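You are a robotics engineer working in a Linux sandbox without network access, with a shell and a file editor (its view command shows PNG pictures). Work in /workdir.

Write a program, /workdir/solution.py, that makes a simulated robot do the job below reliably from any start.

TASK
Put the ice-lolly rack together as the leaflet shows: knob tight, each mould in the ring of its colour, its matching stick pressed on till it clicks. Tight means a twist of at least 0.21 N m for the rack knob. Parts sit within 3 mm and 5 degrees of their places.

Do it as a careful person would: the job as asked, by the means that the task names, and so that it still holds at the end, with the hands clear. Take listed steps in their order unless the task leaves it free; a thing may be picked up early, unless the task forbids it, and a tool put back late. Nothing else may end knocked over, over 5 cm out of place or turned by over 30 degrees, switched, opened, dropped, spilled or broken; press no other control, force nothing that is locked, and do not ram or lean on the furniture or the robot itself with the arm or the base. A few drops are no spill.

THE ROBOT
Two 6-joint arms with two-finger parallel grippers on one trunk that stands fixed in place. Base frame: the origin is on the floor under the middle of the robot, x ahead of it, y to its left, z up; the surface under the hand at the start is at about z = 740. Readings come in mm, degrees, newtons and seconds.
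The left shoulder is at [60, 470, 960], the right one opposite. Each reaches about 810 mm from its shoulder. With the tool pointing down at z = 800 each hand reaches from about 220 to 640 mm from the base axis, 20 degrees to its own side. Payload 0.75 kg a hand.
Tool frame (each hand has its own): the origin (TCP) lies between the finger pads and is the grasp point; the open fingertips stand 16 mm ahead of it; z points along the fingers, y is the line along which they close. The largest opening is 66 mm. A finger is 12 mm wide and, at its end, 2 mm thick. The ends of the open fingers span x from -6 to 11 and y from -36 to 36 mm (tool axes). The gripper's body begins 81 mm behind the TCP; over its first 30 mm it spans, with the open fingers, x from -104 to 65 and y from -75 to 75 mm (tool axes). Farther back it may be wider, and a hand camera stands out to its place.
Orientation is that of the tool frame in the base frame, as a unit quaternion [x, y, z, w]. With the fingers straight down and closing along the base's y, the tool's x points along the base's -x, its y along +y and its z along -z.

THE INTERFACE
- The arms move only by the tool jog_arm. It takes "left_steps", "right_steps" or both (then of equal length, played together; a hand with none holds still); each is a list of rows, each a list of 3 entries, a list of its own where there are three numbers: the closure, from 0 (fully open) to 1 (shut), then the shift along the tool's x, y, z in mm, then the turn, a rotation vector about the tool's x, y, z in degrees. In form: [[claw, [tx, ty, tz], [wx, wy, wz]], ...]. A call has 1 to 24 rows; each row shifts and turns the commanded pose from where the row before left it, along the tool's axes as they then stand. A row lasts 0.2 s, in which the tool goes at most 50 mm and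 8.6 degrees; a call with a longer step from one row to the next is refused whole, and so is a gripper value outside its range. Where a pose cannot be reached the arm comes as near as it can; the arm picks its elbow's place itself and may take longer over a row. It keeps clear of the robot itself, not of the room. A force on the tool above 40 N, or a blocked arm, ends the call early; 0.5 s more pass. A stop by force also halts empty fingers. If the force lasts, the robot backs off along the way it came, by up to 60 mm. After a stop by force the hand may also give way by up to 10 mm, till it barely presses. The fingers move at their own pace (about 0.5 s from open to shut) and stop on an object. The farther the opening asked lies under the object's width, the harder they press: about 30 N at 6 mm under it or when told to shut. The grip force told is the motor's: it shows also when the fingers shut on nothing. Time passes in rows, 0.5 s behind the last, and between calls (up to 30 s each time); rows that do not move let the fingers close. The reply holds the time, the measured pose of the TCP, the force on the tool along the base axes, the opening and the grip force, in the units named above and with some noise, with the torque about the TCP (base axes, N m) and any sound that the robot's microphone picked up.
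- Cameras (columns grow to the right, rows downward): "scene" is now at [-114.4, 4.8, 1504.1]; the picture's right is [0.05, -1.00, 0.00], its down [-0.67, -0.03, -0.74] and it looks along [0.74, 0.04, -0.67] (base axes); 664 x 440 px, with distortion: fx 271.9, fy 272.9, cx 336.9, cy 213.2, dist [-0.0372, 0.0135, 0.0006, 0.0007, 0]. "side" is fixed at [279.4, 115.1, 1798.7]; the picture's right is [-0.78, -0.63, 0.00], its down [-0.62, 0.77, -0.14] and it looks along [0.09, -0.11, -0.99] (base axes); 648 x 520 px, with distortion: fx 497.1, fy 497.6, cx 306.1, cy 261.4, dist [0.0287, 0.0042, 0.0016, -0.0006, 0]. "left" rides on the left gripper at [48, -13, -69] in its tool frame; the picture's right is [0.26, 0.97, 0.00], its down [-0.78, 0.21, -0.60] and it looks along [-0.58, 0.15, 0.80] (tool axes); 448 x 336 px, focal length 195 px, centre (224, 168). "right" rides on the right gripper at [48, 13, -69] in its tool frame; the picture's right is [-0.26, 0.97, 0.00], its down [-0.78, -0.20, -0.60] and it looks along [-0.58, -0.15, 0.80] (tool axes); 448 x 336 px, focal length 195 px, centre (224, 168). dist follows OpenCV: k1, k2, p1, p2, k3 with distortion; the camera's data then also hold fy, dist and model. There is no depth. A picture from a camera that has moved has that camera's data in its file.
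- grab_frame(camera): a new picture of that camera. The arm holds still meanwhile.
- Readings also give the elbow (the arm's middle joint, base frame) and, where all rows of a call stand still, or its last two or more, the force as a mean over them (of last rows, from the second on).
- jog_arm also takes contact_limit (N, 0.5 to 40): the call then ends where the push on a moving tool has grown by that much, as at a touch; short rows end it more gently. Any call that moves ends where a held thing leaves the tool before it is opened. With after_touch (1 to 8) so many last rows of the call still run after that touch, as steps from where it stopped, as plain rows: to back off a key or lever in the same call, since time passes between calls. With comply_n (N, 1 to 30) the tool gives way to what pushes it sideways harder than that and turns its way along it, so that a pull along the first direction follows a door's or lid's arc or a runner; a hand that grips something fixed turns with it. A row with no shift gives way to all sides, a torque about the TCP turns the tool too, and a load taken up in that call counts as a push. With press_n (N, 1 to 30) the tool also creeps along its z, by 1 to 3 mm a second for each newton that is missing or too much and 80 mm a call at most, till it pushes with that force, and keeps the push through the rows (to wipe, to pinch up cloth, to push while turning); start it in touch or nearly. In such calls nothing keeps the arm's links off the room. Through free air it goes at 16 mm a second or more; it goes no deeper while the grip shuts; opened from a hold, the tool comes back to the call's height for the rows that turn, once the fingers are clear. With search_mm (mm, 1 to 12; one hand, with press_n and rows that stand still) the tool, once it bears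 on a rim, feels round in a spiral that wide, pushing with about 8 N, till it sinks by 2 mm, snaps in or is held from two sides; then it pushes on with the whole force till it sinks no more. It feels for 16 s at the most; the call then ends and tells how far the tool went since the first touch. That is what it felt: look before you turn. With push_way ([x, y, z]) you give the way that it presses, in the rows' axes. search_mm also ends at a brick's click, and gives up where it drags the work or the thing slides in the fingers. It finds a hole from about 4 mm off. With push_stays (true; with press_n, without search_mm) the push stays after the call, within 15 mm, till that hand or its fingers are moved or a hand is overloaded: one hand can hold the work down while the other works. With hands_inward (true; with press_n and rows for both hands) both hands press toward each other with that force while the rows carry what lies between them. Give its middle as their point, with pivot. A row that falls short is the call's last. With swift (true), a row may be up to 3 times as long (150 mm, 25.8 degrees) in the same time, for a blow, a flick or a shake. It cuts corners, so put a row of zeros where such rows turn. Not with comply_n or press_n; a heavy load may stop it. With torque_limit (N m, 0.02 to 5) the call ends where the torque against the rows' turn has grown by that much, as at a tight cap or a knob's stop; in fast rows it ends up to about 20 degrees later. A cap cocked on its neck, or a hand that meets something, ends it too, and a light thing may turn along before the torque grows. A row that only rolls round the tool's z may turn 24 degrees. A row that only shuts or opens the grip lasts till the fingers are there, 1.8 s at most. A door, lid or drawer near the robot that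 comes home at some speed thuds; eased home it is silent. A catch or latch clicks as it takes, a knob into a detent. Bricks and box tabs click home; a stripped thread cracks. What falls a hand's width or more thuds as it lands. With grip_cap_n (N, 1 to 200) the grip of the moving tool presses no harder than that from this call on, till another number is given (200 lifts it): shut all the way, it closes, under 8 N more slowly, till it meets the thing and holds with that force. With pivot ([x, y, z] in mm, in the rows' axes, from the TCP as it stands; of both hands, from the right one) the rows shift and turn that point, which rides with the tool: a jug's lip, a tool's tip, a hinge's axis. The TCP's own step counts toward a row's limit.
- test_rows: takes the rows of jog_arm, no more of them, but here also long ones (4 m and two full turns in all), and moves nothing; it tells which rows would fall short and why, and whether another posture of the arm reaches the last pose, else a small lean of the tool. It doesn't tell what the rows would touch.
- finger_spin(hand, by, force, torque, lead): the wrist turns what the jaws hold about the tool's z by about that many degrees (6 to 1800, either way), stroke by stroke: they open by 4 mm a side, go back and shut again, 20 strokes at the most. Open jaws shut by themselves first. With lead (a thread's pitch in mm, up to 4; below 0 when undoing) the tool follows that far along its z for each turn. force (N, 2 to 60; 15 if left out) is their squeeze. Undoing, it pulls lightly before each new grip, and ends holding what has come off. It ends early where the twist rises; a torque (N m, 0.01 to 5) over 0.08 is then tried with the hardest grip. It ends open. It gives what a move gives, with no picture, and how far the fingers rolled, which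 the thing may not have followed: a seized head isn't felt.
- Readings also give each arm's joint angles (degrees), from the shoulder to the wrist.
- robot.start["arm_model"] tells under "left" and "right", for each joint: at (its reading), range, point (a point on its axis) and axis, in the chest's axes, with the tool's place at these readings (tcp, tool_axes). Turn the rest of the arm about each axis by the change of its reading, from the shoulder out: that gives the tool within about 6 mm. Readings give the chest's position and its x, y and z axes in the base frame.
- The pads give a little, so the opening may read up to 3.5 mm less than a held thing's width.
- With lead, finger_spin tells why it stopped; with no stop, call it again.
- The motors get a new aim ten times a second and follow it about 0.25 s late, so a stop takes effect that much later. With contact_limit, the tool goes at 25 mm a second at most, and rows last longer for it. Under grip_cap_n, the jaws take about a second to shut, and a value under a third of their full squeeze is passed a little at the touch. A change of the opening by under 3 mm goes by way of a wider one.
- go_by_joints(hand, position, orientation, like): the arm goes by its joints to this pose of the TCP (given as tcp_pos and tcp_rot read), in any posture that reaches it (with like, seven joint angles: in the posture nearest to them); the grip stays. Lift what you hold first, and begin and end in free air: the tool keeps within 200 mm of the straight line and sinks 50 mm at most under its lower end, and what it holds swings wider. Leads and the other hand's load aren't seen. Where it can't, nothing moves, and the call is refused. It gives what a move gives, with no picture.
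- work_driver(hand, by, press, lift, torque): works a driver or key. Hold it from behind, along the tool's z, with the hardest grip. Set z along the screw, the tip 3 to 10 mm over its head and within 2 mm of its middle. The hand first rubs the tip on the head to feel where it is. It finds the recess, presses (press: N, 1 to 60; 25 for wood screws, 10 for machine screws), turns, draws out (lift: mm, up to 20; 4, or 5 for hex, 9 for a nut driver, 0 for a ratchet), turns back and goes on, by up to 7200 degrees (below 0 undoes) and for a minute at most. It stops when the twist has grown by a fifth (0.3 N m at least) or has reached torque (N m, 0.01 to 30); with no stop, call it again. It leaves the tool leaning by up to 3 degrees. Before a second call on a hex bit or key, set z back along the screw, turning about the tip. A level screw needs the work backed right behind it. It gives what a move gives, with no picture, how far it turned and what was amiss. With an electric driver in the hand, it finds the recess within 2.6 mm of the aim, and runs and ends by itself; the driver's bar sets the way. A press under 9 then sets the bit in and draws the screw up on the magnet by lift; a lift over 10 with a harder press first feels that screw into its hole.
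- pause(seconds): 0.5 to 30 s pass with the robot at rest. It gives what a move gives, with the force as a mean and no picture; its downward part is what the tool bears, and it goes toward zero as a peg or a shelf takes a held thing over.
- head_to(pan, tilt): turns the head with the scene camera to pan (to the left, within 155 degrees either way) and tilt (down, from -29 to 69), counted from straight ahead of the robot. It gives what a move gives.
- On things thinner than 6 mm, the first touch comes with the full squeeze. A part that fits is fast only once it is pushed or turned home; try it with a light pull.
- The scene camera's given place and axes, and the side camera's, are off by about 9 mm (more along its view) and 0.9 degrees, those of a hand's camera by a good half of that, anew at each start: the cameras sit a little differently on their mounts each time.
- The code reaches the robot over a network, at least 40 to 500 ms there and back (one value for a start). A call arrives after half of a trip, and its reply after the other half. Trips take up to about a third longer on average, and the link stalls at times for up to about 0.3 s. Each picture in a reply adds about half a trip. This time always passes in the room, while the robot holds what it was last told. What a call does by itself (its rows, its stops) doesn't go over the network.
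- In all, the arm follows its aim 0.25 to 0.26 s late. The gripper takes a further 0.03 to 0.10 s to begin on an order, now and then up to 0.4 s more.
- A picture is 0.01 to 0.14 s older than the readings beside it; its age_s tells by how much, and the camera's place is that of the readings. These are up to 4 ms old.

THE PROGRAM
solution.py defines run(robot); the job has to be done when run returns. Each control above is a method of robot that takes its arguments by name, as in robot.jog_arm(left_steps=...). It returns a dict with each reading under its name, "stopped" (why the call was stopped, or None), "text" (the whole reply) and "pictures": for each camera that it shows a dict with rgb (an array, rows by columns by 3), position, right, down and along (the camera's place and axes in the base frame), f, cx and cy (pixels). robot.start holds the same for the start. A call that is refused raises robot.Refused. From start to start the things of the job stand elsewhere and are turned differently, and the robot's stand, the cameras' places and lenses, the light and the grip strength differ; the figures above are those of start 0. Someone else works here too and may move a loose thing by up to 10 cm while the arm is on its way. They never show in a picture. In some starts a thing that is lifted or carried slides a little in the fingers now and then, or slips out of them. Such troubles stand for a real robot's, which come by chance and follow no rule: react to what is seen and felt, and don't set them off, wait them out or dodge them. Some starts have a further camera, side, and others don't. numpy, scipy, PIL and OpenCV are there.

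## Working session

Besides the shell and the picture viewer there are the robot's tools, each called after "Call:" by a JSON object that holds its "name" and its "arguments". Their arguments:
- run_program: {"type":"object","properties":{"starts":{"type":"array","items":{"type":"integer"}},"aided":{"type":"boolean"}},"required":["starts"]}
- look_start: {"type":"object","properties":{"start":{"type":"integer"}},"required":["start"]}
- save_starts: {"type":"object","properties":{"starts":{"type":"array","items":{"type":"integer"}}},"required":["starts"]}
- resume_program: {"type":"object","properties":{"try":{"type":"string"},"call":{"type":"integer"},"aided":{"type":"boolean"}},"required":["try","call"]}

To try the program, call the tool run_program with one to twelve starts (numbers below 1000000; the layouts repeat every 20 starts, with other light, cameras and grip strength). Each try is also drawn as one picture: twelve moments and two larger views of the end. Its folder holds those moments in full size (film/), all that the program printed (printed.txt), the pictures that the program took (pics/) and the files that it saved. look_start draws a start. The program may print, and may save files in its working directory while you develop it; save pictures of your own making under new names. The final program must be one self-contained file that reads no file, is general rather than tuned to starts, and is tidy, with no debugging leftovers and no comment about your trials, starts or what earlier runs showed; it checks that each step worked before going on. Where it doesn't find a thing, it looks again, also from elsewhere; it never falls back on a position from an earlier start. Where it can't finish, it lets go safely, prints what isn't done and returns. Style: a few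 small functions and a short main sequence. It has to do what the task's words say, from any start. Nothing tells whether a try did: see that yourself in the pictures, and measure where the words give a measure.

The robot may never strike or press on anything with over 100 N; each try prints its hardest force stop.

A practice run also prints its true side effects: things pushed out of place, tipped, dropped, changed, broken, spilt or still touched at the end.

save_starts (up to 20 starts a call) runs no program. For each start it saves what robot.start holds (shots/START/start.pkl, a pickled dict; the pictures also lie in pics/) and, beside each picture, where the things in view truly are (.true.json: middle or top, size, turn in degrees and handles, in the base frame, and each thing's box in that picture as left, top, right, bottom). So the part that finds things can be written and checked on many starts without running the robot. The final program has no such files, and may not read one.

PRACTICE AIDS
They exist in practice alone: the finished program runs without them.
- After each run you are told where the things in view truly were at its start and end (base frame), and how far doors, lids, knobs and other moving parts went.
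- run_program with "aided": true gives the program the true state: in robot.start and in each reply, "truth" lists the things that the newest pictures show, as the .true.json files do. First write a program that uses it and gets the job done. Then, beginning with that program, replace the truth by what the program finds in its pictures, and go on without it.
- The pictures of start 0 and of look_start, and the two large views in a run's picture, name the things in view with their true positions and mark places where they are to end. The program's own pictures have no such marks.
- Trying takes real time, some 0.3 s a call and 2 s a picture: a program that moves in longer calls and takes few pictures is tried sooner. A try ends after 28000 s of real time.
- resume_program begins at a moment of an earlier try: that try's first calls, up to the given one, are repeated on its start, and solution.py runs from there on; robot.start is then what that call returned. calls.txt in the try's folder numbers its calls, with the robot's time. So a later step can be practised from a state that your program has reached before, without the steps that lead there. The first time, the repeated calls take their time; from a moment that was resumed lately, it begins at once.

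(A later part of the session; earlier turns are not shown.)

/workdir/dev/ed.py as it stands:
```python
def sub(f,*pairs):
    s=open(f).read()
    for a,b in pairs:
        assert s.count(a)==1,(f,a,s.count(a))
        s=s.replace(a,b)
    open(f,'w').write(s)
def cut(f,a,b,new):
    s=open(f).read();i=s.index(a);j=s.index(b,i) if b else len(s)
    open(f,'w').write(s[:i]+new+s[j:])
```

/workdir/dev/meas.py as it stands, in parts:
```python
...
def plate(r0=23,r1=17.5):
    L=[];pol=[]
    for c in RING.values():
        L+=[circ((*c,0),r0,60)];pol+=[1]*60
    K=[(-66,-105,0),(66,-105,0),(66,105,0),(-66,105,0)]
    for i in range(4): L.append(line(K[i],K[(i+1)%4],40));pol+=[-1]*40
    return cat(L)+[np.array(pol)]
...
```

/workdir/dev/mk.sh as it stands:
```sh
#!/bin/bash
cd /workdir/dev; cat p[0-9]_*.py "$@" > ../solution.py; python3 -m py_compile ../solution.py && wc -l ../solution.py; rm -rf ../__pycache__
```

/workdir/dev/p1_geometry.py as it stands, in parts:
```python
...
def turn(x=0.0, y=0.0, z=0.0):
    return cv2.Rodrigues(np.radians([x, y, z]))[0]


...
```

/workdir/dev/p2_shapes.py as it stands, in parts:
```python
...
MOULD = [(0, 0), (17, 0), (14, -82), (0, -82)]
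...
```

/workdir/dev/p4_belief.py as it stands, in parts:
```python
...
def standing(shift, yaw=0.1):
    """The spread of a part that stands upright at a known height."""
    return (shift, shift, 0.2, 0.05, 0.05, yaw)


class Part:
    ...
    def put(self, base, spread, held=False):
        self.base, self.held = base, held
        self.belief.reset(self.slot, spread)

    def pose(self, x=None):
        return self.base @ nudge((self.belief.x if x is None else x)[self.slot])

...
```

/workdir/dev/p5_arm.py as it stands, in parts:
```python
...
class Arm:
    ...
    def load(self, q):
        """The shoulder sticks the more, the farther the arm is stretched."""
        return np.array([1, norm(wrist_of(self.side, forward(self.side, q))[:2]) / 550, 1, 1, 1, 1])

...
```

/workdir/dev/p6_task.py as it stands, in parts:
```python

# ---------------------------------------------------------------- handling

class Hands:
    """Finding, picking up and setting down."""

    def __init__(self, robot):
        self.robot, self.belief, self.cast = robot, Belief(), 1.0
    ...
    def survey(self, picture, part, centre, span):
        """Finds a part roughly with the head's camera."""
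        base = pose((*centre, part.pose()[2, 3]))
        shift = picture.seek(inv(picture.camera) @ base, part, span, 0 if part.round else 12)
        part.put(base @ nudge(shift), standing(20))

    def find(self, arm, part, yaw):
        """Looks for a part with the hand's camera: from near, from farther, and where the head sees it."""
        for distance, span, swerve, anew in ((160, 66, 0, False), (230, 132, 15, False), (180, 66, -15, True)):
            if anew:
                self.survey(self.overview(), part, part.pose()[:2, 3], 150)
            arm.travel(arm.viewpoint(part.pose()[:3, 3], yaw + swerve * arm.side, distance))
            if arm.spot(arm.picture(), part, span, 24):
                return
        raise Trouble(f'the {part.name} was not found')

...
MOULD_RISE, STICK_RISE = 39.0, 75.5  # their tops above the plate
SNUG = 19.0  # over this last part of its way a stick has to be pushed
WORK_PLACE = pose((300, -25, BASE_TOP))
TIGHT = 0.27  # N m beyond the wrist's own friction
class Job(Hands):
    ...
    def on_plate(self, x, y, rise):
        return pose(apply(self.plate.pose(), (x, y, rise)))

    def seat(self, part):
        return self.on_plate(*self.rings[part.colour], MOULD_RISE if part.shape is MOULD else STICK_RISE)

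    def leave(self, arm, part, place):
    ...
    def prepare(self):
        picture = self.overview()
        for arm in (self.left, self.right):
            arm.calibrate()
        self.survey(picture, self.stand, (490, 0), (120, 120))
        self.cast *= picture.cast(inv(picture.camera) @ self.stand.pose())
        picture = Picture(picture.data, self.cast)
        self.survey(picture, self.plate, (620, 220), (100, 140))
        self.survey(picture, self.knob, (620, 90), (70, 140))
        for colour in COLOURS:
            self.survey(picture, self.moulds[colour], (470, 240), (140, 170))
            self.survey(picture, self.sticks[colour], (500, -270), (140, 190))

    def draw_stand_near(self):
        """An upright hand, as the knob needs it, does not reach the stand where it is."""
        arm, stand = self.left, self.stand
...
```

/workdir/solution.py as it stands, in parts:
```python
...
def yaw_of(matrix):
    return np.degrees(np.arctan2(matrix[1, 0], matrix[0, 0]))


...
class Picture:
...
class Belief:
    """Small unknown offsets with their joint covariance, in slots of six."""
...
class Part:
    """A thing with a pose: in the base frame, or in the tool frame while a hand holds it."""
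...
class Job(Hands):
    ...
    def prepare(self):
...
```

```bash
cd /workdir/dev; cat p2_shapes.py p3_vision.py; cat dbg.py x6.py; cat st.py
```

```text
# ---------------------------------------------------------------- outlines
# An outline is an array (n, 3, 3): for each point its place, the edge's direction
# and the direction out of the part, all in the part's own frame.

def edge(start, end, outward, count):
    start, end = np.array(start, float), np.array(end, float)
    places = start + (np.arange(count)[:, None] + 0.5) / count * (end - start)
    return np.stack(np.broadcast_arrays(places, (end - start) / norm(end - start), outward), 1)


def hoop(centre, radius, count, outward=(1, 0)):
    angle = np.linspace(0, 2 * np.pi, count, endpoint=False)
    radial = np.c_[np.cos(angle), np.sin(angle), np.zeros(count)]
    return np.stack([centre + radius * radial, np.cross(UP, radial), outward[0] * radial + outward[1] * UP], 1)


def rectangle(x, y):
    return np.concatenate([edge((s * x, -y, 0), (s * x, y, 0), (s, 0, 0), 36) for s in (1, -1)]
                          + [edge((-x, s * y, 0), (x, s * y, 0), (0, s, 0), 24) for s in (1, -1)])


def lathe(profile, eye):
    """The silhouette of a round part; profile lists (radius, height) from the top down."""
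    profile = np.array(profile, float)
    steps = np.diff(profile, axis=0)
    normals = np.c_[-steps[:, 1], steps[:, 0]] / norm(steps, axis=1)[:, None]
    parts = []
    for (radius, height), above, below in zip(profile[1:], normals, normals[1:]):
        if above[0] * below[1] - above[1] * below[0] < -0.3:
            rim = hoop(height * UP, radius, 36, (above + below) / norm(above + below))
            sight, radial = eye - rim[:, 0], np.cross(rim[:, 1], UP)
            facing = [(sight * (n[0] * radial + n[1] * UP)).sum(1) for n in (above, below)]
            parts.append(rim[facing[0] * facing[1] < 0])
    for top, bottom, normal in zip(profile, profile[1:], normals):
        cosine = (top[0] - normal[1] * (eye[2] - top[1]) / max(normal[0], 1e-6)) / max(norm(eye[:2]), 1e-6)
        if normal[0] > 0.8 and abs(cosine) < 1:
            for angle in np.arctan2(eye[1], eye[0]) + np.array([1, -1]) * np.arccos(cosine):
                radial = np.array([np.cos(angle), np.sin(angle), 0])
                ends = [radius * radial + height * UP for radius, height in (top, bottom)]
                parts.append(edge(*ends, radial, int(top[1] - bottom[1]) // 3 + 1))
    return np.concatenate(parts)


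def unhidden(outline, eye, posts):
    """Leaves out the points that lie behind upright posts, each given as x, y, radius and height."""
    for x, y, radius, height in posts:
        sight = outline[:, :1] + np.linspace(0, height / eye[2], 12)[:, None] * (eye - outline[:, :1])
        outline = outline[norm(sight[..., :2] - (x, y), axis=2).min(1) > radius]
    return outline


def fingers(width):
    """The edges of both fingers that the hand's own camera sees, in the tool frame."""
    parts = []
    for s in (1, -1):
        near, far = np.array([8.09, s * (width / 2 + 0.51), 16]), np.array([-2.09, s * (width / 2 + 0.35), 16])
        back, face = np.array([0.197, s * 0.455, -1]), np.array([-0.344, s * 0.09, -1])
        parts += [edge(near + 1.5 * back, near + 26 * back, (1, 0, 0.2), 20),
                  edge(0.8 * near + 0.2 * far, 0.2 * near + 0.8 * far, (0, -s, 0.3), 8),
                  edge(far + 2 * face, far + 45 * face, (-0.6, -s * 0.8, 0), 20)]
    return np.concatenate(parts)


# Heights count from the table; a round part's origin is the middle of its top.
TABLE = 740.0
RINGS = [(x, y) for x in (42, -42) for y in (-66, 0, 66)]
STAND = rectangle(69.2, 104.6)
PLATE = np.concatenate([rectangle(66, 105)] + [hoop((*ring, 0), 22.8, 30, (-1, 0)) for ring in RINGS])
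KNOB = [(0, 0), (12.5, 0), (13.3, -1), (13.3, -13), (9.5, -20), (0, -20)]
MOULD = [(0, 0), (17, 0), (14, -82), (0, -82)]
MOUTH = hoop((0, 0, 0), 14.5, 36)
STICK = [(0, 0), (7.5, 0), (7.5, -4), (6.2, -8), (6.2, -35), (19.5, -35), (19.5, -43), (0, -43)]


# ---------------------------------------------------------------- vision

# hue, half the hue's range, least saturation in the shade (bright faces look paler)
HUES = {'red': (4, 13.5, 0.58), 'orange': (24, 9, 0.83), 'yellow': (48, 11, 0.55), 'green': (106, 44, 0.34),
        'teal': (162, 36, 0.34), 'blue': (218, 28, 0.24), 'purple': (300, 50, 0.3)}


def ramp(value, width):
    return np.clip(0.5 + value / width, 0, 1)


def likeness(rgb, colour):
    """How well each pixel fits a colour, from 0 to 1."""
    hue, saturation, value = np.moveaxis(cv2.cvtColor(rgb, cv2.COLOR_RGB2HSV), -1, 0)
    if colour == 'black':
        return ramp(85 - value, 40)
    if colour == 'hollow':
        return -np.log(value + 10)
    if colour == 'white':
        return ramp(0.18 - saturation, 0.24) * ramp(value - 75, 30)
    middle, spread, least = HUES[colour]
    away = np.abs((hue - middle + 180) % 360 - 180)
    vivid = saturation - least * (1 - (value / 320) ** 2)
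    return ramp(spread - away, spread / 2) * ramp(vivid, 0.2) * ramp(value - 20, 15)


def sample(image, pixels):
    flat = pixels.reshape(len(pixels), -1, 2).astype(np.float32)
    return cv2.remap(image, flat, None, cv2.INTER_LINEAR).reshape(pixels.shape[:-1] + image.shape[2:])


def grid(span, step):
    x, y = np.meshgrid(*[step * np.arange(-round(s / step), round(s / step) + 1.0) for s in np.broadcast_to(span, 2)])
    return np.c_[x.ravel(), y.ravel(), np.zeros(x.size)]


class Picture:
    def __init__(self, data, cast=1.0):
        self.data = data
        self.rgb = cv2.GaussianBlur(np.float32(data['rgb']) / np.float32(cast), (0, 0), 0.5)
        self.camera = pose(data['position'], np.c_[data['right'], data['down'], data['along']])

    def project(self, points):
        """Pixels of points given in the camera's frame."""
        data = self.data
        flat = points[..., :2] / np.maximum(points[..., 2:], 5)
        if 'dist' in data:
            square = (flat ** 2).sum(-1, keepdims=True)
            flat = flat * (1 + data['dist'][0] * square + data['dist'][1] * square ** 2)
        return flat * (data['f'], data.get('fy', data['f'])) + (data['cx'] - 0.5, data['cy'] - 0.5)

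    def cast(self, place):
        """The colour cast that is left in the picture, from the face of the white stand or plate."""
        rgb = sample(self.rgb, self.project(apply(place, grid((60, 95), 5)))[None])
        rgb = rgb[(likeness(rgb, 'white') > 0.2) & (rgb.max(2) < 245)]
        return np.median(rgb / rgb.mean(1, keepdims=True), 0) if len(rgb) > 50 else 1.0

    def seek(self, place, part, span, swing=0):
        """The shift and turn in a part's own plane at which its outline fits best."""
        like, shifts, best = likeness(self.rgb, part.colour), grid(15, 3), (np.zeros(6), -1.0)
        for cell, yaw in product(grid(span, 33), range(-swing, swing + 1, 3)):
            outline = part.outline(place @ pose(cell))
            outline = outline[::len(outline) // 100 + 1] @ turn(z=yaw).T
            deep, inside, outside = [
                sample(like, self.project(apply(place, cell + shifts[:, None] + outline[:, 0] + depth * outline[:, 2])))
                for depth in (-6, -2.5, 4)]
            fit = ((deep + inside) * (1.5 - outside)).mean(1)
            if fit.max() > best[1]:
                best = (np.r_[cell + shifts[fit.argmax()], 0, 0, yaw], fit.max())
        return best[0]

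    def edges(self, place, outline, colour, reach):
        """For each outline point: the edge found near it, its normal, if it was found, if it is in view."""
        pixel, ahead, beyond = (self.project(apply(place, outline[:, 0] + step))
                                for step in (0, 0.1 * outline[:, 1], 0.1 * outline[:, 2]))
        along = (ahead - pixel) / (norm(ahead - pixel, axis=1, keepdims=True) + 1e-9)
        normal = along[:, ::-1] * (-1, 1)
        normal *= np.sign(((beyond - pixel) * normal).sum(1, keepdims=True))
        offsets = np.arange(-reach - 6, reach + 6.1, 0.5)
        line = pixel[:, None] + offsets[:, None] * normal[:, None]
        rgb = sum(sample(self.rgb, line + k * along[:, None]) for k in (-1, 0, 1)) / 3
        slope = norm(gaussian_filter1d(rgb, 1.2, axis=1, order=1), axis=2)
        like, bright = likeness(rgb, colour), rgb.max(2)
        inside = np.roll(maximum_filter1d(like, 9, axis=1), 7, 1)
        outside = np.roll(minimum_filter1d(like, 3, axis=1), -4, 1)
        clear = (np.roll(maximum_filter1d(bright, 5, axis=1), -6, 1) > 50) | (colour in ('black', 'hollow'))
        peak = (slope >= np.roll(slope, 1, 1)) & (slope > np.roll(slope, -1, 1)) & (np.abs(offsets) <= reach)
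        score = slope * (peak & clear & (inside - outside > 0.3)) * np.exp(-(offsets / reach) ** 2)
        rows, best = np.arange(len(pixel)), np.clip(score.argmax(1), 1, len(offsets) - 2)
        before, at, after = (slope[rows, best + k] for k in (-1, 0, 1))
        offset = offsets[best] + 0.25 * (before - after) / np.minimum(before - 2 * at + after, -1e-6)
        framed = (np.abs(pixel / self.rgb.shape[1::-1] - 0.5) < 0.485).all(1)
        found = framed & (score[rows, best] > 2)
        return pixel + offset[:, None] * normal, normal, found, found | framed & clear[:, len(offsets) // 2]

    def trace(self, place, part, reach):
        """All of a part's outline points, followed by what edges() tells of them."""
        features = [(part.outline(place), part.colour)] + [(MOUTH, 'hollow')] * (part.shape is MOULD)
        found = [(outline[:, 0], *self.edges(place, outline, colour, reach)) for outline, colour in features]
        return [np.concatenate(column) for column in zip(*found)]

# ================= development only
import pickle as _pk, os as _os
np.set_printoptions(precision=1,suppress=True,linewidth=200)
_LOG=open('log.txt','w');_N=[0];_REC=[];_TRUTH={};_DYN=[]
def log(*a): print(f'[{_N[0]}]',*a,file=_LOG,flush=True)
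class _Robot:
    def __init__(s,r): s._r=r;s.start=r.start;s.Refused=r.Refused
    def __getattr__(s,n):
        f=getattr(s._r,n)
        def g(**k):
            _N[0]+=1
            o=f(**k)
            ex=[l for l in o['text'].split('\n') if not l.startswith(('left_','right_','chest','head ','head:','head,','clock','left joints allow','right joints allow','truth','stops so far'))]
            op={a:b for a,b in k.items() if 'steps' not in a and a not in('position','orientation','like','push_way','hand','pan','tilt')}
            h='right' if 'right_steps' in k or k.get('hand')=='right' else 'left'
            if n!='grab_frame' and (ex or o['stopped'] or op): log('!',n,op,ex,o.get(h+'_tcp_pos'),'F',o.get(h+'_wrist_force'),'T',o.get(h+'_ft_torque'),'w',o.get(h+'_grip_width'),'q6',o.get(h+'_joint angles',[0])[-1],'t',o['clock'])
            if n=='grab_frame':
                if 'heard' in o['text']: log('! grab_frame',[l for l in ex if 'heard' in l])
                d=o['pictures'][k['camera']];cv2.imwrite(f'r{_N[0]:03d}.png',np.ascontiguousarray(d['rgb'][...,::-1]))
                _pk.dump({a:b for a,b in d.items() if a!='rgb'},open(f'c{_N[0]:03d}.pkl','wb'))
            t=o.get('truth')
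            if t:
                for a in (t['things'] if isinstance(t,dict) else t): _TRUTH[a['name']]=a
                _pk.dump(t,open(f't{_N[0]:03d}.pkl','wb'))
            return o
        return g
def _dots(im,u,s,col,r=14):
    for v in (u+.5)*s-.5:
        if np.abs(v).max()<1e4: cv2.circle(im,(int(v[0]*16),int(v[1]*16)),r,col,-1,cv2.LINE_AA,4)
_fit=fit_outlines
def fit_outlines(belief,picture,free,parts,place_of,start,reach):
    b0=place_of(belief.x)
    x,cov,sh=_fit(belief,picture,free,parts,place_of,start,reach)
    im=cv2.resize(np.ascontiguousarray(picture.data['rgb'][...,::-1]),None,fx=1.5,fy=1.5,interpolation=cv2.INTER_CUBIC)
    pl=place_of(x)
    for t,p in zip(parts,pl):
        o,e,n,g,v=picture.trace(p,t,2);u=picture.project(apply(p,o));_dots(im,u[g],1.5,(0,255,0));_dots(im,u[~g],1.5,(0,0,255))
    k=0
    while _os.path.exists(f'o{_N[0]:03d}_{k}.jpg'): k+=1
    cv2.imwrite(f'o{_N[0]:03d}_{k}.jpg',im)
    _REC.append(dict(n=_N[0],k=k,data={a:b for a,b in picture.data.items() if a!='rgb'},parts=[(t.name,t.colour,t.held,p,q) for t,p,q in zip(parts,b0,pl)],shares=sh))
    log('fit',*[f'{t.name}{"*" if t.held else ""} {s:.2f} d{(inv(a)@b)[:3,3]} at{t.pose(x)[:3,3]}{turn_of(t.pose(x)[:3,:3]) if not t.round else t.pose(x)[:3,2]*57.3};' for t,s,a,b in zip(parts,sh,b0,pl)])
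    return x,cov,sh
def _after(cls,name,fn):
    old=getattr(cls,name)
    def new(s,*a,**k):
        r=old(s,*a,**k);fn(s,r,*a,**k);return r
    new.__name__=name;setattr(cls,name,new)
def _m(s,r,*g,**k):
    t=s.tool();log(s.name[0],'move',g[-1][:3,3],'push%g'%k['push'] if k.get('push') else '','err',t[:3,3]-g[-1][:3,3],turn_of(t[:3,:3]@g[-1][:3,:3].T),'F',s.reply[s.name+'_wrist_force'],'w',s.width(),'t',s.reply['clock'])
    _DYN.append((_N[0],s.side,s.q,inverse(s.side,s.command),s.reply[s.name+'_wrist_force'],s.reply[s.name+'_ft_torque'],k.get('push',0)))
_after(Arm,'move',_m)
_after(Arm,'grip',lambda s,r,w:log(s.name[0],'grip',w,s.width(),s.reply[s.name+'_grip_force'],s.tool()[:3,3]))
_after(Arm,'twist',lambda s,r:log('twist',round(r,2),'F',s.reply[s.name+'_wrist_force'],s.q[5].round(1)))
_after(Job,'stands_upright',lambda s,r,a,p:(log('UPRIGHT',r,p.name,(inv(s.seat(p))@p.pose())[:3,3]),tr(p.name.replace(' ',' lolly '))))
_after(Job,'read_rings',lambda s,r:log('RINGS',s.rings))
_after(Hands,'sink',lambda s,r,a,p,seat,d:(log('SINK',p.name,'h %.1f'%r,'CAUGHT' if r>max(d,0)+4.5 else ''),tr(p.name.replace(' ',' lolly '))))
_after(Job,'press',lambda s,r,p,seat,f:log('PRESS',p.name,r,'h %.1f'%s.height(s.right,p,seat),'yaws',[_TRUTH.get(p.colour+' lolly '+k,{}).get('yaw') for k in('stick','mould')]))
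_after(Job,'rock',lambda s,r,p,seat,m:(log('ROCK',p.name,m,'h %.1f'%s.height(s.right,p,seat)),tr(p.colour+' lolly')))
Arm.__getstate__=lambda s:{k:v for k,v in s.__dict__.items() if k not in('robot',)}
def _parts(j): return [j.stand,j.plate,j.knob,*j.moulds.values(),*j.sticks.values()]
def checkpoint(job):
    st=dict(n=_N[0],x=job.belief.x,cov=job.belief.cov,used=job.belief.used,parts={p.name:{k:v for k,v in p.__dict__.items() if k not in('belief','shape')} for p in _parts(job)},
        arms=[{k:v for k,v in a.__dict__.items() if k not in('robot','belief','reply','heard','fingers')} for a in(job.left,job.right)],
        replies=[{k:v for k,v in a.reply.items() if k not in('pictures','truth')} for a in(job.left,job.right)],rings=job.rings,cast=job.cast,inserted=[p.name for p in job.inserted],undone=[p.name for p in job.undone],start=job.robot.start0,
        loads={a.name:(p.name,s) for a,(p,s) in job.loads.items()})
    _pk.dump(st,open(f'ck{_N[0]:03d}.pkl','wb'));_pk.dump(_REC,open('rec.pkl','wb'));_pk.dump(_DYN,open('dyn.pkl','wb'))
def restore(robot,f):
    st=_pk.load(open(f,'rb'));robot.start=robot.start0=st['start'];job=Job(robot);_N[0]=st['n']
    job.belief.x[:]=st['x'];job.belief.cov[:]=st['cov'];job.belief.used=st['used'];job.rings=st['rings']
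    job.cast=st['cast'];job.inserted={p for p in _parts(job) if p.name in st['inserted']};job.undone=[p for p in _parts(job) if p.name in st['undone']]
    for p in _parts(job): p.__dict__.update(st['parts'][p.name])
    for a,d,r in zip((job.left,job.right),st['arms'],st['replies']): a.__dict__.update(d);a.reply=r
    for a,(n,s) in st['loads'].items(): job.loads[getattr(job,a)]=[p for p in _parts(job) if p.name==n][0],s
    return job
def tr(*names):
    for n in names:
        for k,t in _TRUTH.items():
            if n in k: log('TRUTH',k,t['centre'],t['yaw'],t['tilt'])
_att=Hands.attempt
def _a(s,step,*a):
    def st(*a):
        checkpoint(s);log('=== STEP',step.__name__,*[getattr(v,'name',v) for v in a])
        try: step(*a)
        except Exception as e: log('TROUBLE',repr(e));checkpoint(s);raise
    st.__name__=step.__name__
    r=_att(s,st,*a);tr(*([a[0]+' lolly '] if a and isinstance(a[0],str) else [] if a else ['stand','rack plate','knob']));return r
Hands.attempt=_a
_run=run
def run(robot):
    r=_Robot(robot);r.start0={k:v for k,v in robot.start.items() if k!='truth'}
    try: _run(r)
    except Exception:
        import traceback;log(traceback.format_exc());print(traceback.format_exc()[-120:])
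    finally: _pk.dump(_REC,open('rec.pkl','wb'));_pk.dump(_DYN,open('dyn.pkl','wb'));log('END')

_ins=Job.insert_stick
def _i(s,stick,mould):
    k=int(_os.getcwd().split('start')[-1])+COLOURS.index(stick.colour)
    target=(0,-15,7,-7,15,30)[k%6]
    try: psi=(_TRUTH[stick.colour+' lolly stick']['yaw']-_TRUTH[stick.colour+' lolly mould']['yaw']+180)%360-180
    except KeyError: psi=target
    if target==30 and psi<0: target=-30
    log('YAW',target,psi)
    stick.put(pose(stick.pose()[:3,3],turn(z=psi-target)),standing(20))
    _ins(s,stick,mould)
Job.insert_stick=_i
import sys,re,glob
for d in sorted(glob.glob('../runs/%s_*'%sys.argv[1]),key=lambda d:int(d.split('start')[1])):
    o=[]
    for s in open(d+'/log.txt').read().split('=== STEP ')[1:]:
        h=s.split('\n')[0].split();n=h[0]
        c=''.join('%s,'%m for m in re.findall(r'SINK .*? h ([-\d]+)\.\d CAUGHT',s))
        p=''.join(('R%s'%m[2].split('.')[0] if m[0]=='ROCK' else 'p' if m[1]=='False' else '') for m in re.findall(r'(PRESS|ROCK) \w+ stick (\w+) h ([-\d.]+)',s))
        u='u'*s.count('UPRIGHT False');t='!'*('TROUBLE' in s)
        if c or p or u or t: o.append(n.replace('fit_','')[:6]+('-'+h[-2 if n=='straighten' else -1][:3] if len(h)>1 else '')+':'+c+p+u+t)
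    print(d[8:],' '.join(o))
```

```bash
cd /workdir; grep -n -i -E "twist|knob|roll" runs/028_start44/log.txt | head -70; echo; cat runs/028_start44/printed.txt | head -20
```

```text
14:[14] TRUTH rack knob [627.0, 85.0, 767.0] 180.0 0
34:[32] TRUTH rack knob [627.0, 85.0, 767.0] 180.0 0
71:[64] TRUTH rack knob [627.0, 85.0, 767.0] 180.0 0
72:[64] === STEP start_knob
74:[67] fit knob 0.98 d[ 22.8 -14.6  -0.5] at[624.9  72.3 786. ][-0.   0.  57.3];
76:[69] fit knob 0.95 d[ 0.7  0.6 -0.8] at[625.5  72.2 786. ][-0.   0.  57.3];
78:[71] fit knob 0.96 d[-0.7  0.2  0.2] at[624.6  72.4 786. ][ 0.   0.  57.3];
86:[79] fit knob* 0.61 d[0.2 1.1 0.6] at[-2.5 -0.5 -6.5][-30.8   0.1 -48.3]; plate 0.90 d[-0.8  0.9  1.1] at[306.6 -25.9 795. ][ 0.   0.  -3.6];
89:[82] fit knob* 0.64 d[-0.   0.1  0. ] at[-2.4 -0.4 -6.6][-30.6   0.2 -48.5]; plate 0.97 d[ 0.2 -0.3 -0.1] at[306.6 -25.8 795. ][ 0.   0.  -3.7];
93:[85] SINK knob h 0.0 
94:[85] TRUTH rack knob [315.0, 23.0, 814.0] 180.0 1
95:[86] fit knob* 0.57 d[0.  0.1 0. ] at[-2.3 -0.4 -6.7][-30.4   0.2 -48.5]; plate 0.87 d[ 0.1  0.  -0. ] at[306.5 -25.8 795. ][ 0.   0.  -3.7];
100:[91] fit knob 0.96 d[ 2.4 -1.2  0.5] at[310.4  18.4 833. ][-0.   0.  57.3];
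102:[93] fit knob 0.93 d[-0.1  0.1 -0.3] at[310.4  18.4 833. ][ 0.  -0.  57.3];
108:[99] fit knob* 0.83 d[0.1 0.1 0.1] at[-0.1 -0.3 -4.9][ -0.   -0.1 -57.3]; plate 0.83 d[-0.7 -0.9 -0.3] at[305.9 -26.  795. ][ 0.   0.  -3.7];
111:[102] fit knob* 0.93 d[-0. -0. -0.] at[-0.2 -0.3 -4.8][  0.1  -0.  -57.3]; plate 0.91 d[-0.1  0.   0.1] at[305.9 -26.1 795. ][ 0.   0.  -3.7];
114:[104] SINK knob h 12.6 CAUGHT
115:[104] TRUTH rack knob [312.0, -23.0, 826.0] 180.0 5
117:[106] fit knob* 0.83 d[ 0.1 -0.2  0.1] at[-0.3 -0.3 -4.9][  0.2   0.  -57.3]; plate 0.89 d[0.  0.  0.1] at[305.9 -26.2 795. ][ 0.   0.  -3.7];
121:[109] SINK knob h 7.9 
122:[109] TRUTH rack knob [311.0, -22.0, 822.0] 180.0 7
123:[110] fit knob* 0.86 d[ 0.1 -0.1  0. ] at[-0.5 -0.3 -4.9][  0.2  -0.1 -57.3]; plate 0.83 d[0.2 0.3 0.1] at[306.  -26.2 795. ][ 0.   0.  -3.7];
126:[110] TRUTH rack knob [311.0, -22.0, 822.0] 180.0 7
127:[110] === STEP tighten_knob
130:[112] twist 0.1 F [-0.6, -0.6, 19.8] -109.3
140:[122] twist 0.12 F [-6.2, 10.9, 12.7] -109.3
150:[132] twist 0.07 F [-7.5, 14.9, 13.2] -109.6
160:[142] twist 0.07 F [-7.7, 13.9, 13.6] -109.7
170:[152] twist 0.03 F [0.3, -1.1, 18.7] -109.8
180:[162] twist 0.12 F [1.3, -3.6, 17.3] -109.5
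190:[172] twist 0.03 F [-0.3, 2.3, 15.8] -109.2
200:[182] twist 0.05 F [1.6, 0.6, 16.4] -109.6
210:[192] twist 0.15 F [-1.1, 1.9, 15.4] -109.2
221:[204] twist 0.25 F [-6.1, 11.8, 17.7] -42.5
222:[205] twist 0.38 F [-6.5, 11.9, 18.7] -49.3
223:[206] twist 0.52 F [-3.6, 5.7, 19.6] -55.8
229:[209] TRUTH rack knob [310.0, -18.0, 814.0] 34.0 0
236:[213] TRUTH rack knob [310.0, -18.0, 814.0] 34.0 0
595:[486] TRUTH rack knob [308.0, -14.0, 814.0] 34.0 0
1014:[813] TRUTH rack knob [308.0, -14.0, 814.0] 34.0 0

The rack is complete.
```

```bash
cd /workdir; python3 - <<'E'
import json,glob
for s in sorted(glob.glob('shots/*'),key=lambda d:int(d.split('/')[1]))[:22]:
    f=glob.glob(s+'/**/*scene*.true.json',recursive=True)
    if not f: continue
    t=json.load(open(f[0]));t=t['things'] if isinstance(t,dict) else t
    if s.endswith('/0'):
        for a in t: print(a)
    y=lambda k:[a.get('yaw',a.get('turn')) for a in t if k in a['name']]
    print(s,y('mould'),y('stick'),y('stand'),y('rack plate'))
E
grep -h "TRUTH" runs/028_start44/log.txt | head -16; ls dev
```

```text
{'name': 'lolly stand', 'centre': [490.0, -4.0, 774.0], 'size': [210.0, 140.0, 68.0], 'yaw': -91.0, 'tilt': 0, 'foot_top_z': [740.0, 808.0], 'box': [316, 240, 378, 275]}
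{'name': 'lolly rack plate', 'centre': [627.0, 230.0, 770.0], 'size': [210.0, 132.0, 5.0], 'yaw': -90.0, 'tilt': 0, 'foot_top_z': [768.0, 773.0], 'box': [257, 211, 312, 237]}
{'name': 'red lolly mould', 'centre': [497.0, 230.0, 789.0], 'size': [34.0, 34.0, 82.0], 'yaw': 180.0, 'tilt': 0, 'foot_top_z': [748.0, 830.0], 'box': [276, 234, 285, 254]}
{'name': 'orange lolly mould', 'centre': [427.0, 300.0, 789.0], 'size': [34.0, 34.0, 82.0], 'yaw': 180.0, 'tilt': 0, 'foot_top_z': [748.0, 830.0], 'box': [247, 249, 262, 270]}
{'name': 'yellow lolly mould', 'centre': [497.0, 160.0, 789.0], 'size': [34.0, 34.0, 82.0], 'yaw': 180.0, 'tilt': 0, 'foot_top_z': [748.0, 830.0], 'box': [295, 234, 306, 255]}
{'name': 'green lolly mould', 'centre': [427.0, 160.0, 789.0], 'size': [34.0, 34.0, 82.0], 'yaw': 180.0, 'tilt': 0, 'foot_top_z': [748.0, 830.0], 'box': [290, 251, 303, 272]}
{'name': 'blue lolly mould', 'centre': [497.0, 300.0, 789.0], 'size': [34.0, 34.0, 82.0], 'yaw': 180.0, 'tilt': 0, 'foot_top_z': [748.0, 830.0], 'box': [253, 234, 266, 254]}
{'name': 'purple lolly mould', 'centre': [427.0, 230.0, 789.0], 'size': [34.0, 34.0, 82.0], 'yaw': 180.0, 'tilt': 0, 'foot_top_z': [748.0, 830.0], 'box': [268, 250, 282, 271]}
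{'name': 'rack knob', 'centre': [627.0, 85.0, 767.0], 'size': [28.0, 28.0, 38.0], 'yaw': 180.0, 'tilt': 0, 'foot_top_z': [748.0, 786.0], 'box': [322, 219, 328, 229]}
{'name': 'red lolly stick', 'centre': [446.0, -303.0, 807.0], 'size': [40.0, 40.0, 89.0], 'yaw': 177.0, 'tilt': 0, 'foot_top_z': [763.0, 852.0], 'box': [434, 247, 447, 262]}
{'name': 'orange lolly stick', 'centre': [516.0, -307.0, 807.0], 'size': [40.0, 40.0, 89.0], 'yaw': 177.0, 'tilt': 0, 'foot_top_z': [763.0, 852.0], 'box': [430, 231, 442, 245]}
{'name': 'yellow lolly stick', 'centre': [522.0, -167.0, 807.0], 'size': [40.0, 40.0, 89.0], 'yaw': 177.0, 'tilt': 0, 'foot_top_z': [763.0, 852.0], 'box': [389, 229, 401, 244]}
{'name': 'green lolly stick', 'centre': [452.0, -163.0, 807.0], 'size': [40.0, 40.0, 89.0], 'yaw': 177.0, 'tilt': 0, 'foot_top_z': [763.0, 852.0], 'box': [390, 245, 403, 260]}
{'name': 'blue lolly stick', 'centre': [449.0, -233.0, 807.0], 'size': [40.0, 40.0, 89.0], 'yaw': 177.0, 'tilt': 0, 'foot_top_z': [763.0, 852.0], 'box': [412, 245, 425, 262]}
{'name': 'purple lolly stick', 'centre': [519.0, -237.0, 807.0], 'size': [40.0, 40.0, 89.0], 'yaw': 177.0, 'tilt': 0, 'foot_top_z': [763.0, 852.0], 'box': [410, 230, 421, 245]}
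{'name': 'mould board', 'centre': [462.0, 230.0, 750.0], 'size': [210.0, 145.0, 20.0], 'yaw': -90.0, 'tilt': 0, 'foot_top_z': [740.0, 760.0], 'box': [245, 245, 312, 281]}
shots/0 [180.0, 180.0, 180.0, 180.0, 180.0, 180.0, -90.0] [177.0, 177.0, 177.0, 177.0, 177.0, 177.0] [-91.0] [-90.0]
shots/1 [180.0, 180.0, 180.0, 180.0, 180.0, 180.0, -90.0] [165.0, 165.0, 165.0, 165.0, 165.0, 165.0] [-86.0] [-90.0]
shots/2 [179.0, 179.0, 179.0, 179.0, 179.0, 179.0, -91.0] [-175.0, -175.0, -175.0, -175.0, -175.0, -175.0] [-97.0] [-90.0]
shots/3 [180.0, 180.0, 180.0, 180.0, 180.0, 180.0] [-178.0, -178.0, -178.0, -178.0, -178.0, -178.0, -88.0] [-98.0] [-90.0]
shots/4 [-178.0, -178.0, -178.0, -178.0, -178.0, -178.0] [177.0, 177.0, 177.0, 177.0, 177.0, 177.0, -93.0] [-97.0] [-90.0]
shots/5 [180.0, 180.0, 180.0, 180.0, 180.0, 180.0] [177.0, 177.0, 177.0, 177.0, 177.0, 177.0, -93.0] [-88.0] [-90.0]
shots/6 [-175.0, -175.0, -175.0, -175.0, -175.0, -175.0] [171.0, 171.0, 171.0, 171.0, 171.0, 171.0, -99.0] [-88.0] [-92.0]
shots/7 [-180.0, -180.0, -180.0, -180.0, -180.0, -180.0, -90.0] [-176.0, -176.0, -176.0, -176.0, -176.0, -176.0] [-88.0] [-89.0]
shots/8 [179.0, 179.0, 179.0, 179.0, 179.0, 179.0, -91.0] [-178.0, -178.0, -178.0, -178.0, -178.0, -178.0] [-89.0] [-90.0]
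shots/9 [180.0, 180.0, 180.0, 180.0, 180.0, 180.0] [176.0, 176.0, 176.0, 176.0, 176.0, 176.0, -94.0] [-90.0] [-90.0]
shots/10 [-174.0, -174.0, -174.0, -174.0, -174.0, -174.0] [-170.0, -170.0, -170.0, -170.0, -170.0, -170.0, -80.0] [-93.0] [-90.0]
shots/11 [180.0, 180.0, 180.0, 180.0, 180.0, 180.0] [172.0, 172.0, 172.0, 172.0, 172.0, 172.0, -98.0] [-88.0] [-91.0]
shots/12 [180.0, 180.0, 180.0, 180.0, 180.0, 180.0] [180.0, 180.0, 180.0, 180.0, 180.0, 180.0, -90.0] [-88.0] [-90.0]
shots/13 [-177.0, -177.0, -177.0, -177.0, -177.0, -177.0, -87.0] [-166.0, -166.0, -166.0, -166.0, -166.0, -166.0] [-84.0] [-90.0]
shots/14 [180.0, 180.0, 180.0, 180.0, 180.0, 180.0] [178.0, 178.0, 178.0, 178.0, 178.0, 178.0, -92.0] [-89.0] [-90.0]
shots/15 [-174.0, -174.0, -174.0, -174.0, -174.0, -174.0] [177.0, 177.0, 177.0, 177.0, 177.0, 177.0, -93.0] [-91.0] [-90.0]
shots/16 [-178.0, -178.0, -178.0, -178.0, -178.0, -178.0] [179.0, 179.0, 179.0, 179.0, 179.0, 179.0, -91.0] [-88.0] [-90.0]
shots/17 [180.0, 180.0, 180.0, 180.0, 180.0, 180.0, -90.0] [-174.0, -174.0, -174.0, -174.0, -174.0, -174.0] [-88.0] [-90.0]
shots/18 [-180.0, -180.0, -180.0, -180.0, -180.0, -180.0] [174.0, 174.0, 174.0, 174.0, 174.0, 174.0, -96.0] [-93.0] [-90.0]
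shots/19 [180.0, 180.0, 180.0, 180.0, 180.0, 180.0, -90.0] [-168.0, -168.0, -168.0, -168.0, -168.0, -168.0] [-92.0] [-90.0]
[14] TRUTH lolly stand [477.0, -16.0, 774.0] -97.0 0
[14] TRUTH lolly rack plate [627.0, 230.0, 770.0] -90.0 0
[14] TRUTH rack knob [627.0, 85.0, 767.0] 180.0 0
[32] TRUTH lolly stand [310.0, -20.0, 774.0] -93.0 0
[32] TRUTH lolly rack plate [627.0, 230.0, 770.0] -90.0 0
[32] TRUTH rack knob [627.0, 85.0, 767.0] 180.0 0
[59] TRUTH lolly rack plate [310.0, -21.0, 793.0] -93.0 1
[59] TRUTH plate rest [627.0, 200.0, 754.0] -90.0 0
[64] TRUTH lolly stand [310.0, -20.0, 774.0] -93.0 0
[64] TRUTH lolly rack plate [310.0, -21.0, 792.0] -93.0 0
[64] TRUTH rack knob [627.0, 85.0, 767.0] 180.0 0
[85] TRUTH rack knob [315.0, 23.0, 814.0] 180.0 1
[104] TRUTH rack knob [312.0, -23.0, 826.0] 180.0 5
[109] TRUTH rack knob [311.0, -22.0, 822.0] 180.0 7
[110] TRUTH lolly stand [310.0, -20.0, 774.0] -93.0 0
[110] TRUTH lolly rack plate [310.0, -21.0, 792.0] -93.0 0
c1.py
c2.py
c3.py
c4.py
c5.py
col.py
dbg.py
e1.py
e10.py
e2.py
e3.py
e4.py
e5.py
e6.py
e7.py
e8.py
e9.py
ed.py
g1.py
g10.py
g11.py
g12.py
g13.py
g14.py
g15.py
g2.py
g3.py
g4.py
g5.py
g6.py
g7.py
g8.py
h1.py
h2.py
h3.py
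h4.py
j1.py
j10.py
j11.py
j12.py
j13.py
j14.py
j15.py
j2.py
j3.py
j4.py
j5.py
j6.py
j7.py
j8.py
j9.py
k1.py
k2.py
k3.py
k4.py
k5.py
k6.py
kin.py
lib.py
meas.py
mk.sh
mont.py
mot0.py
mounts.pkl
old2_p5.txt
old2_p6.txt
old_p5.txt
old_p6.txt
p1_geometry.py
p2_shapes.py
p3_vision.py
p4_belief.py
p5_arm.py
p6_task.py
plateposes.pkl
seq.py
sh.py
st.py
standposes.pkl
tt.py
x0.py
x1.py
x2.py
x3.py
x4.py
x5.py
x6.py
```

```bash
cd /workdir; grep -H "TROUBLE" runs/0{1,2}*/log.txt | sed 's#runs/##; s#/log.txt##' | cut -c1-140 | tail -50; ls -d runs/* | wc -l
```

```text
014_start1:[590] TROUBLE Trouble('the right hand cannot reach so far')
014_start2:[659] TROUBLE Trouble('the red stick does not click')
014_start2:[664] TROUBLE Trouble('the right hand cannot reach so far')
014_start2:[669] TROUBLE Trouble('the right hand cannot reach so far')
014_start2:[674] TROUBLE Trouble('the right hand cannot reach so far')
014_start4:[546] TROUBLE Trouble('the green stick does not click')
014_start4:[551] TROUBLE Trouble('the right hand cannot reach so far')
014_start4:[556] TROUBLE Trouble('the right hand cannot reach so far')
014_start4:[560] TROUBLE Trouble('the right hand cannot reach so far')
014_start4:[631] TROUBLE Trouble('the orange stick does not click')
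014_start4:[636] TROUBLE Trouble('the right hand cannot reach so far')
014_start4:[640] TROUBLE Trouble('the right hand cannot reach so far')
014_start4:[644] TROUBLE Trouble('the right hand cannot reach so far')
014_start5:[20] TROUBLE Trouble('the stand is not where it was')
014_start7:[557] TROUBLE Trouble('the yellow stick was not found')
014_start7:[629] TROUBLE Trouble('the orange stick does not click')
014_start7:[634] TROUBLE Trouble('the right hand cannot reach so far')
014_start7:[638] TROUBLE Trouble('the right hand cannot reach so far')
014_start7:[642] TROUBLE Trouble('the right hand cannot reach so far')
020_start14:[20] TROUBLE Trouble('the stand is not where it was')
020_start16:[567] TROUBLE Trouble('the green stick does not click')
020_start16:[623] TROUBLE Trouble('the green stick does not click')
020_start18:[69] TROUBLE Trouble('the knob is not where it was')
020_start18:[612] TROUBLE Trouble('the yellow stick does not click')
020_start18:[661] TROUBLE Trouble('the yellow stick does not click')
020_start26:[533] TROUBLE Trouble('the blue stick does not click')
020_start26:[648] TROUBLE Trouble('the yellow stick does not click')
020_start26:[699] TROUBLE Trouble('the yellow stick does not click')
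020_start9:[554] TROUBLE Trouble('the plate is not where it was')
020_start9:[621] TROUBLE Trouble('the yellow stick does not click')
020_start9:[636] TROUBLE Trouble('the plate was not found')
020_start9:[650] TROUBLE Trouble('the plate was not found')
020_start9:[664] TROUBLE Trouble('the plate was not found')
020_start9:[682] TROUBLE Trouble('the plate is not where it was')
020_start9:[729] TROUBLE Trouble('the plate is not where it was')
020_start9:[783] TROUBLE Trouble('the plate is not where it was')
022_start9:[752] TROUBLE the yellow stick does not click
024_start24:[527] TROUBLE Trouble('the purple stick does not click')
024_start24:[582] TROUBLE Trouble('the purple stick does not click')
024_start24:[637] TROUBLE Trouble('the purple stick does not click')
024_start24:[746] TROUBLE Trouble('the purple stick does not stand upright')
024_start24:[759] TROUBLE Trouble('the fingers missed the purple stick')
024_start24:[769] TROUBLE Trouble('the purple stick is not where it was')
024_start29:[20] TROUBLE Trouble('the stand is not where it was')
024_start36:[521] TROUBLE Trouble('the orange mould does not go into its place')
024_start38:[20] TROUBLE Trouble('the stand is not where it was')
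027_start21:[826] TROUBLE Trouble('the red stick does not click')
028_start40:[567] TROUBLE Trouble('the yellow stick is not where it was')
028_start41:[612] TROUBLE Trouble('the blue stick does not click')
028_start48:[570] TROUBLE Trouble('the blue stick does not click')
74
```

```bash
cd /workdir/dev; cp p6_task.py old3_p6.txt; python3 - <<'E'
from ed import sub
sub('p6_task.py',
('''    def find(self, arm, part, yaw):''',
'''    def square_up(self, parts):
        """Round parts do not show their turn, but they stand squared to the rows of their holder."""
        places = np.array([part.pose()[:2, 3] @ (1, 1j) for part in parts])
        steps = (places[:, None] - places).ravel()
        yaw = np.angle((steps[np.abs(np.abs(steps) - HOLDER_PITCH) < 12] ** 4).sum(), deg=True) / 4
        for part in parts:
            part.put(pose(part.pose()[:3, 3], turn(z=yaw)), standing(20))

    def find(self, arm, part, yaw):'''),
('''# ---------------------------------------------------------------- handling

class Hands:''','''# ---------------------------------------------------------------- handling

HOLDER_PITCH = 70.0


class Hands:'''),
('''        return self.on_plate(*self.rings[part.colour], MOULD_RISE if part.shape is MOULD else STICK_RISE)
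''','''        rise = MOULD_RISE if part.shape is MOULD else STICK_RISE
        return self.plate.pose() @ pose((*self.rings[part.colour], rise))
'''),
('''            self.survey(picture, self.sticks[colour], (500, -270), (140, 190))
''','''            self.survey(picture, self.sticks[colour], (500, -270), (140, 190))
        for parts in (self.moulds, self.sticks):
            self.square_up(parts.values())
'''))
E
grep -n "def square_up" -A8 p6_task.py; cat ed.py; grep -n "head_to\|grab_frame" -r dbg.py | head; sed -n 1,14p ../runs/028_start44/log.txt | cut -c1-200
```

```text
32:    def square_up(self, parts):
33-        """Round parts do not show their turn, but they stand squared to the rows of their holder."""
34-        places = np.array([part.pose()[:2, 3] @ (1, 1j) for part in parts])
35-        steps = (places[:, None] - places).ravel()
36-        yaw = np.angle((steps[np.abs(np.abs(steps) - HOLDER_PITCH) < 12] ** 4).sum(), deg=True) / 4
37-        for part in parts:
38-            part.put(pose(part.pose()[:3, 3], turn(z=yaw)), standing(20))
39-
40-    def find(self, arm, part, yaw):
def sub(f,*pairs):
    s=open(f).read()
    for a,b in pairs:
        assert s.count(a)==1,(f,a,s.count(a))
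        s=s.replace(a,b)
    open(f,'w').write(s)
def cut(f,a,b,new):
    s=open(f).read();i=s.index(a);j=s.index(b,i) if b else len(s)
    open(f,'w').write(s[:i]+new+s[j:])
17:            if n!='grab_frame' and (ex or o['stopped'] or op): log('!',n,op,ex,o.get(h+'_tcp_pos'),'F',o.get(h+'_wrist_force'),'T',o.get(h+'_ft_torque'),'w',o.get(h+'_grip_width'),'q6',o.get(h+'_joint angles',[0])[-1],'t',o['clock'])
18:            if n=='grab_frame':
19:                if 'heard' in o['text']: log('! grab_frame',[l for l in ex if 'heard' in l])
[0] === STEP prepare
[5] l grip 66.1 65.9 0.1 [332.5 419.4 999.9]
[6] fit fingers* 0.98 d[6.4 2.9 0.3] at[0. 0. 0.][-0. -0. -0.];
[7] l grip 26 25.9 0.0 [ 332.1  419.8 1000. ]
[8] fit fingers* 1.00 d[-0.  -0.1  0.1] at[0. 0. 0.][-0. -0. -0.];
[9] l grip 52.0 52.0 0.0 [332.  420.2 999.9]
[10] r grip 66.1 65.9 0.1 [ 332.2 -419.3  999.7]
[11] fit fingers* 0.86 d[4.  2.3 1.8] at[0. 0. 0.][ 0. -0. -0.];
[12] r grip 26 25.9 0.1 [ 332.  -419.1  999.7]
[13] fit fingers* 0.93 d[-0.  -0.1  0.1] at[0. 0. 0.][ 0. -0. -0.];
[14] r grip 52.0 52.0 0.0 [ 331.9 -419.   999.7]
[14] TRUTH lolly stand [477.0, -16.0, 774.0] -97.0 0
[14] TRUTH lolly rack plate [627.0, 230.0, 770.0] -90.0 0
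[14] TRUTH rack knob [627.0, 85.0, 767.0] 180.0 0
```

```bash
cd /workdir/dev; ./mk.sh; cat > k7.py <<'E'
import sys,glob,pickle,cv2,numpy as np
sys.path.insert(0,'/workdir')
import solution as S
for d in sorted(glob.glob('../runs/02[048]_*')):
    try: data=pickle.load(open(d+'/c004.pkl','rb'))
    except Exception as e: print(d,e);continue
    data['rgb']=cv2.imread(d+'/r004.png')[...,::-1].copy()
    t=pickle.load(open(d+'/t004.pkl','rb'));t=t['things'] if isinstance(t,dict) else t
    T={a['name']:a for a in t}
    class J(S.Job):
        def __init__(s):
            s.belief=S.Belief();s.cast=1.0
            s.stand=S.Part(s.belief,'stand','white',S.STAND,S.BASE_TOP);s.plate=S.Part(s.belief,'plate','white',S.PLATE,773);s.knob=S.Part(s.belief,'knob','teal',S.KNOB,786)
            s.moulds={c:S.Part(s.belief,c+' mould',c,S.MOULD,830) for c in S.COLOURS};s.sticks={c:S.Part(s.belief,c+' stick',c,S.STICK,852) for c in S.COLOURS}
            class A:
                def calibrate(s):pass
            s.left=s.right=A()
        def overview(s): return S.Picture(data,1.0)
    j=J();j.prepare()
    o=[]
    for k,P in(('mould',j.moulds),('stick',j.sticks)):
        ty=(T['red lolly '+k]['yaw'])%360-180
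        e=np.array([P[c].pose()[:2,3]-T[c+' lolly '+k]['centre'][:2] for c in S.COLOURS])
        o.append('%s true %5.1f err %5.1f spread %4.1f'%(k,ty,S.yaw_of(P['red'].pose())-ty,np.abs(e-np.median(e,0)).max()))
    print(d[8:],*o,sep=' | ')
E
python3 k7.py; rm -rf ../__pycache__
```

```text
1064 ../solution.py
020_start11 | mould true   0.0 err  -0.8 spread 21.5 | stick true  -8.0 err  -0.5 spread  2.0
020_start13 | mould true   3.0 err  -2.8 spread 23.5 | stick true  14.0 err   0.0 spread  1.5
020_start14 | mould true   0.0 err  -7.3 spread 23.0 | stick true  -2.0 err  -0.1 spread  3.5
020_start15 | mould true   6.0 err  -0.1 spread 23.0 | stick true  -3.0 err   1.1 spread  3.5
020_start16 | mould true   2.0 err  -3.3 spread 21.0 | stick true  -1.0 err  -0.4 spread  2.5
020_start17 | mould true   0.0 err  -6.7 spread 23.0 | stick true   6.0 err  -0.8 spread  2.0
020_start18 | mould true   0.0 err  -0.6 spread 17.0 | stick true  -6.0 err  -0.6 spread  4.0
020_start19 | mould true   0.0 err  -5.8 spread 19.0 | stick true  12.0 err   0.5 spread  3.5
020_start20 | mould true   0.0 err  -1.4 spread 23.0 | stick true  -3.0 err  -0.7 spread  6.0
020_start26 | mould true   5.0 err  -4.1 spread 28.5 | stick true  -9.0 err  -0.4 spread  3.0
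020_start28 | mould true  -1.0 err  -2.0 spread 25.5 | stick true   2.0 err  -0.9 spread  3.5
020_start9 | mould true   0.0 err  -1.0 spread 20.0 | stick true  -4.0 err  -1.0 spread  2.0
024_start21 | mould true   0.0 err  -2.5 spread 27.5 | stick true -15.0 err  -0.2 spread  2.0
024_start22 | mould true  -1.0 err  -0.5 spread 24.5 | stick true   5.0 err  -0.8 spread  3.0
024_start23 | mould true   0.0 err  -2.2 spread 21.5 | stick true   2.0 err  -0.3 spread  4.5
024_start24 | mould true   2.0 err  -3.2 spread 27.5 | stick true  -3.0 err  -0.2 spread  2.5
024_start25 | mould true   0.0 err  -3.9 spread 30.5 | stick true  -3.0 err  -0.3 spread  3.0
024_start29 | mould true   0.0 err  -1.5 spread 23.0 | stick true  -4.0 err   0.0 spread  2.5
024_start30 | mould true   6.0 err  -0.3 spread 29.5 | stick true  10.0 err   1.1 spread  3.0
024_start32 | mould true   0.0 err  -5.4 spread 26.5 | stick true   0.0 err  -0.4 spread  2.5
024_start36 | mould true   2.0 err  -1.1 spread 31.5 | stick true  -1.0 err  -0.7 spread  2.5
024_start38 | mould true   0.0 err  -6.1 spread 24.5 | stick true  -6.0 err  -0.9 spread  3.5
024_start46 | mould true   5.0 err  -3.0 spread 23.0 | stick true  -9.0 err  -0.5 spread  6.0
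024_start47 | mould true   0.0 err  -2.9 spread 20.0 | stick true   4.0 err  -0.2 spread  2.5
028_start40 | mould true   0.0 err  -3.0 spread 20.0 | stick true  -3.0 err   0.6 spread  2.5
028_start41 | mould true   0.0 err  -1.4 spread 18.5 | stick true -15.0 err   0.6 spread  5.5
028_start42 | mould true  -1.0 err  -2.8 spread 22.0 | stick true   5.0 err   0.3 spread  2.0
028_start43 | mould true   0.0 err  -1.1 spread 19.0 | stick true   2.0 err   0.8 spread  2.0
028_start44 | mould true   2.0 err  -6.1 spread 14.5 | stick true  -3.0 err  -1.0 spread  4.0
028_start45 | mould true   0.0 err  -3.5 spread 27.0 | stick true  -3.0 err  -1.2 spread  2.5
028_start48 | mould true  -1.0 err  -3.4 spread 49.0 | stick true   2.0 err  -0.3 spread  2.0
028_start49 | mould true   0.0 err  -1.0 spread 19.0 | stick true  -4.0 err  -0.8 spread  5.0
028_start51 | mould true   0.0 err  -5.4 spread 27.5 | stick true  -8.0 err  -0.4 spread  2.0
028_start53 | mould true   3.0 err  -2.0 spread 28.0 | stick true  14.0 err  -0.0 spread  6.5
028_start55 | mould true   6.0 err  -2.9 spread 27.5 | stick true  -3.0 err  -0.9 spread  3.5
028_start66 | mould true   5.0 err  -6.7 spread 29.5 | stick true  -9.0 err  -0.5 spread  6.0
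```

```bash
cd /workdir/dev; python3 - <<'E'
from ed import sub,cut
cut('p6_task.py','    def square_up(self, parts):','    def find(self, arm, part, yaw):','')
sub('p6_task.py',
('''HOLDER_PITCH = 70.0


class Hands:''','''class Hands:'''),
('''        for parts in (self.moulds, self.sticks):
            self.square_up(parts.values())
''','''        self.square_sticks()

    def square_sticks(self):
        """The sticks do not show how they are turned, but they stand squared to the rows of their block."""
        places = np.array([stick.pose()[:2, 3] @ (1, 1j) for stick in self.sticks.values()])
        steps = (places[:, None] - places).ravel()
        yaw = np.angle((steps[np.abs(np.abs(steps) - BLOCK_PITCH) < 12] ** 4).sum(), deg=True) / 4
        for stick in self.sticks.values():
            stick.put(pose(stick.pose()[:3, 3], turn(z=yaw)), standing(20))
'''),
('''WORK_PLACE = ''','''BLOCK_PITCH = 70.0
WORK_PLACE = '''))
E
./mk.sh; python3 k7.py | cut -c1-12,52-100 | head -5; rm -rf ../__pycache__; ./mk.sh dbg.py
```

```text
1061 ../solution.py
020_start11 5 | stick true  -8.0 err  -0.5 spread  2.0
020_start13 5 | stick true  14.0 err   0.0 spread  1.5
020_start14 0 | stick true  -2.0 err  -0.1 spread  3.5
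020_start15 0 | stick true  -3.0 err   1.1 spread  3.5
020_start16 0 | stick true  -1.0 err  -0.4 spread  2.5
1157 ../solution.py
```

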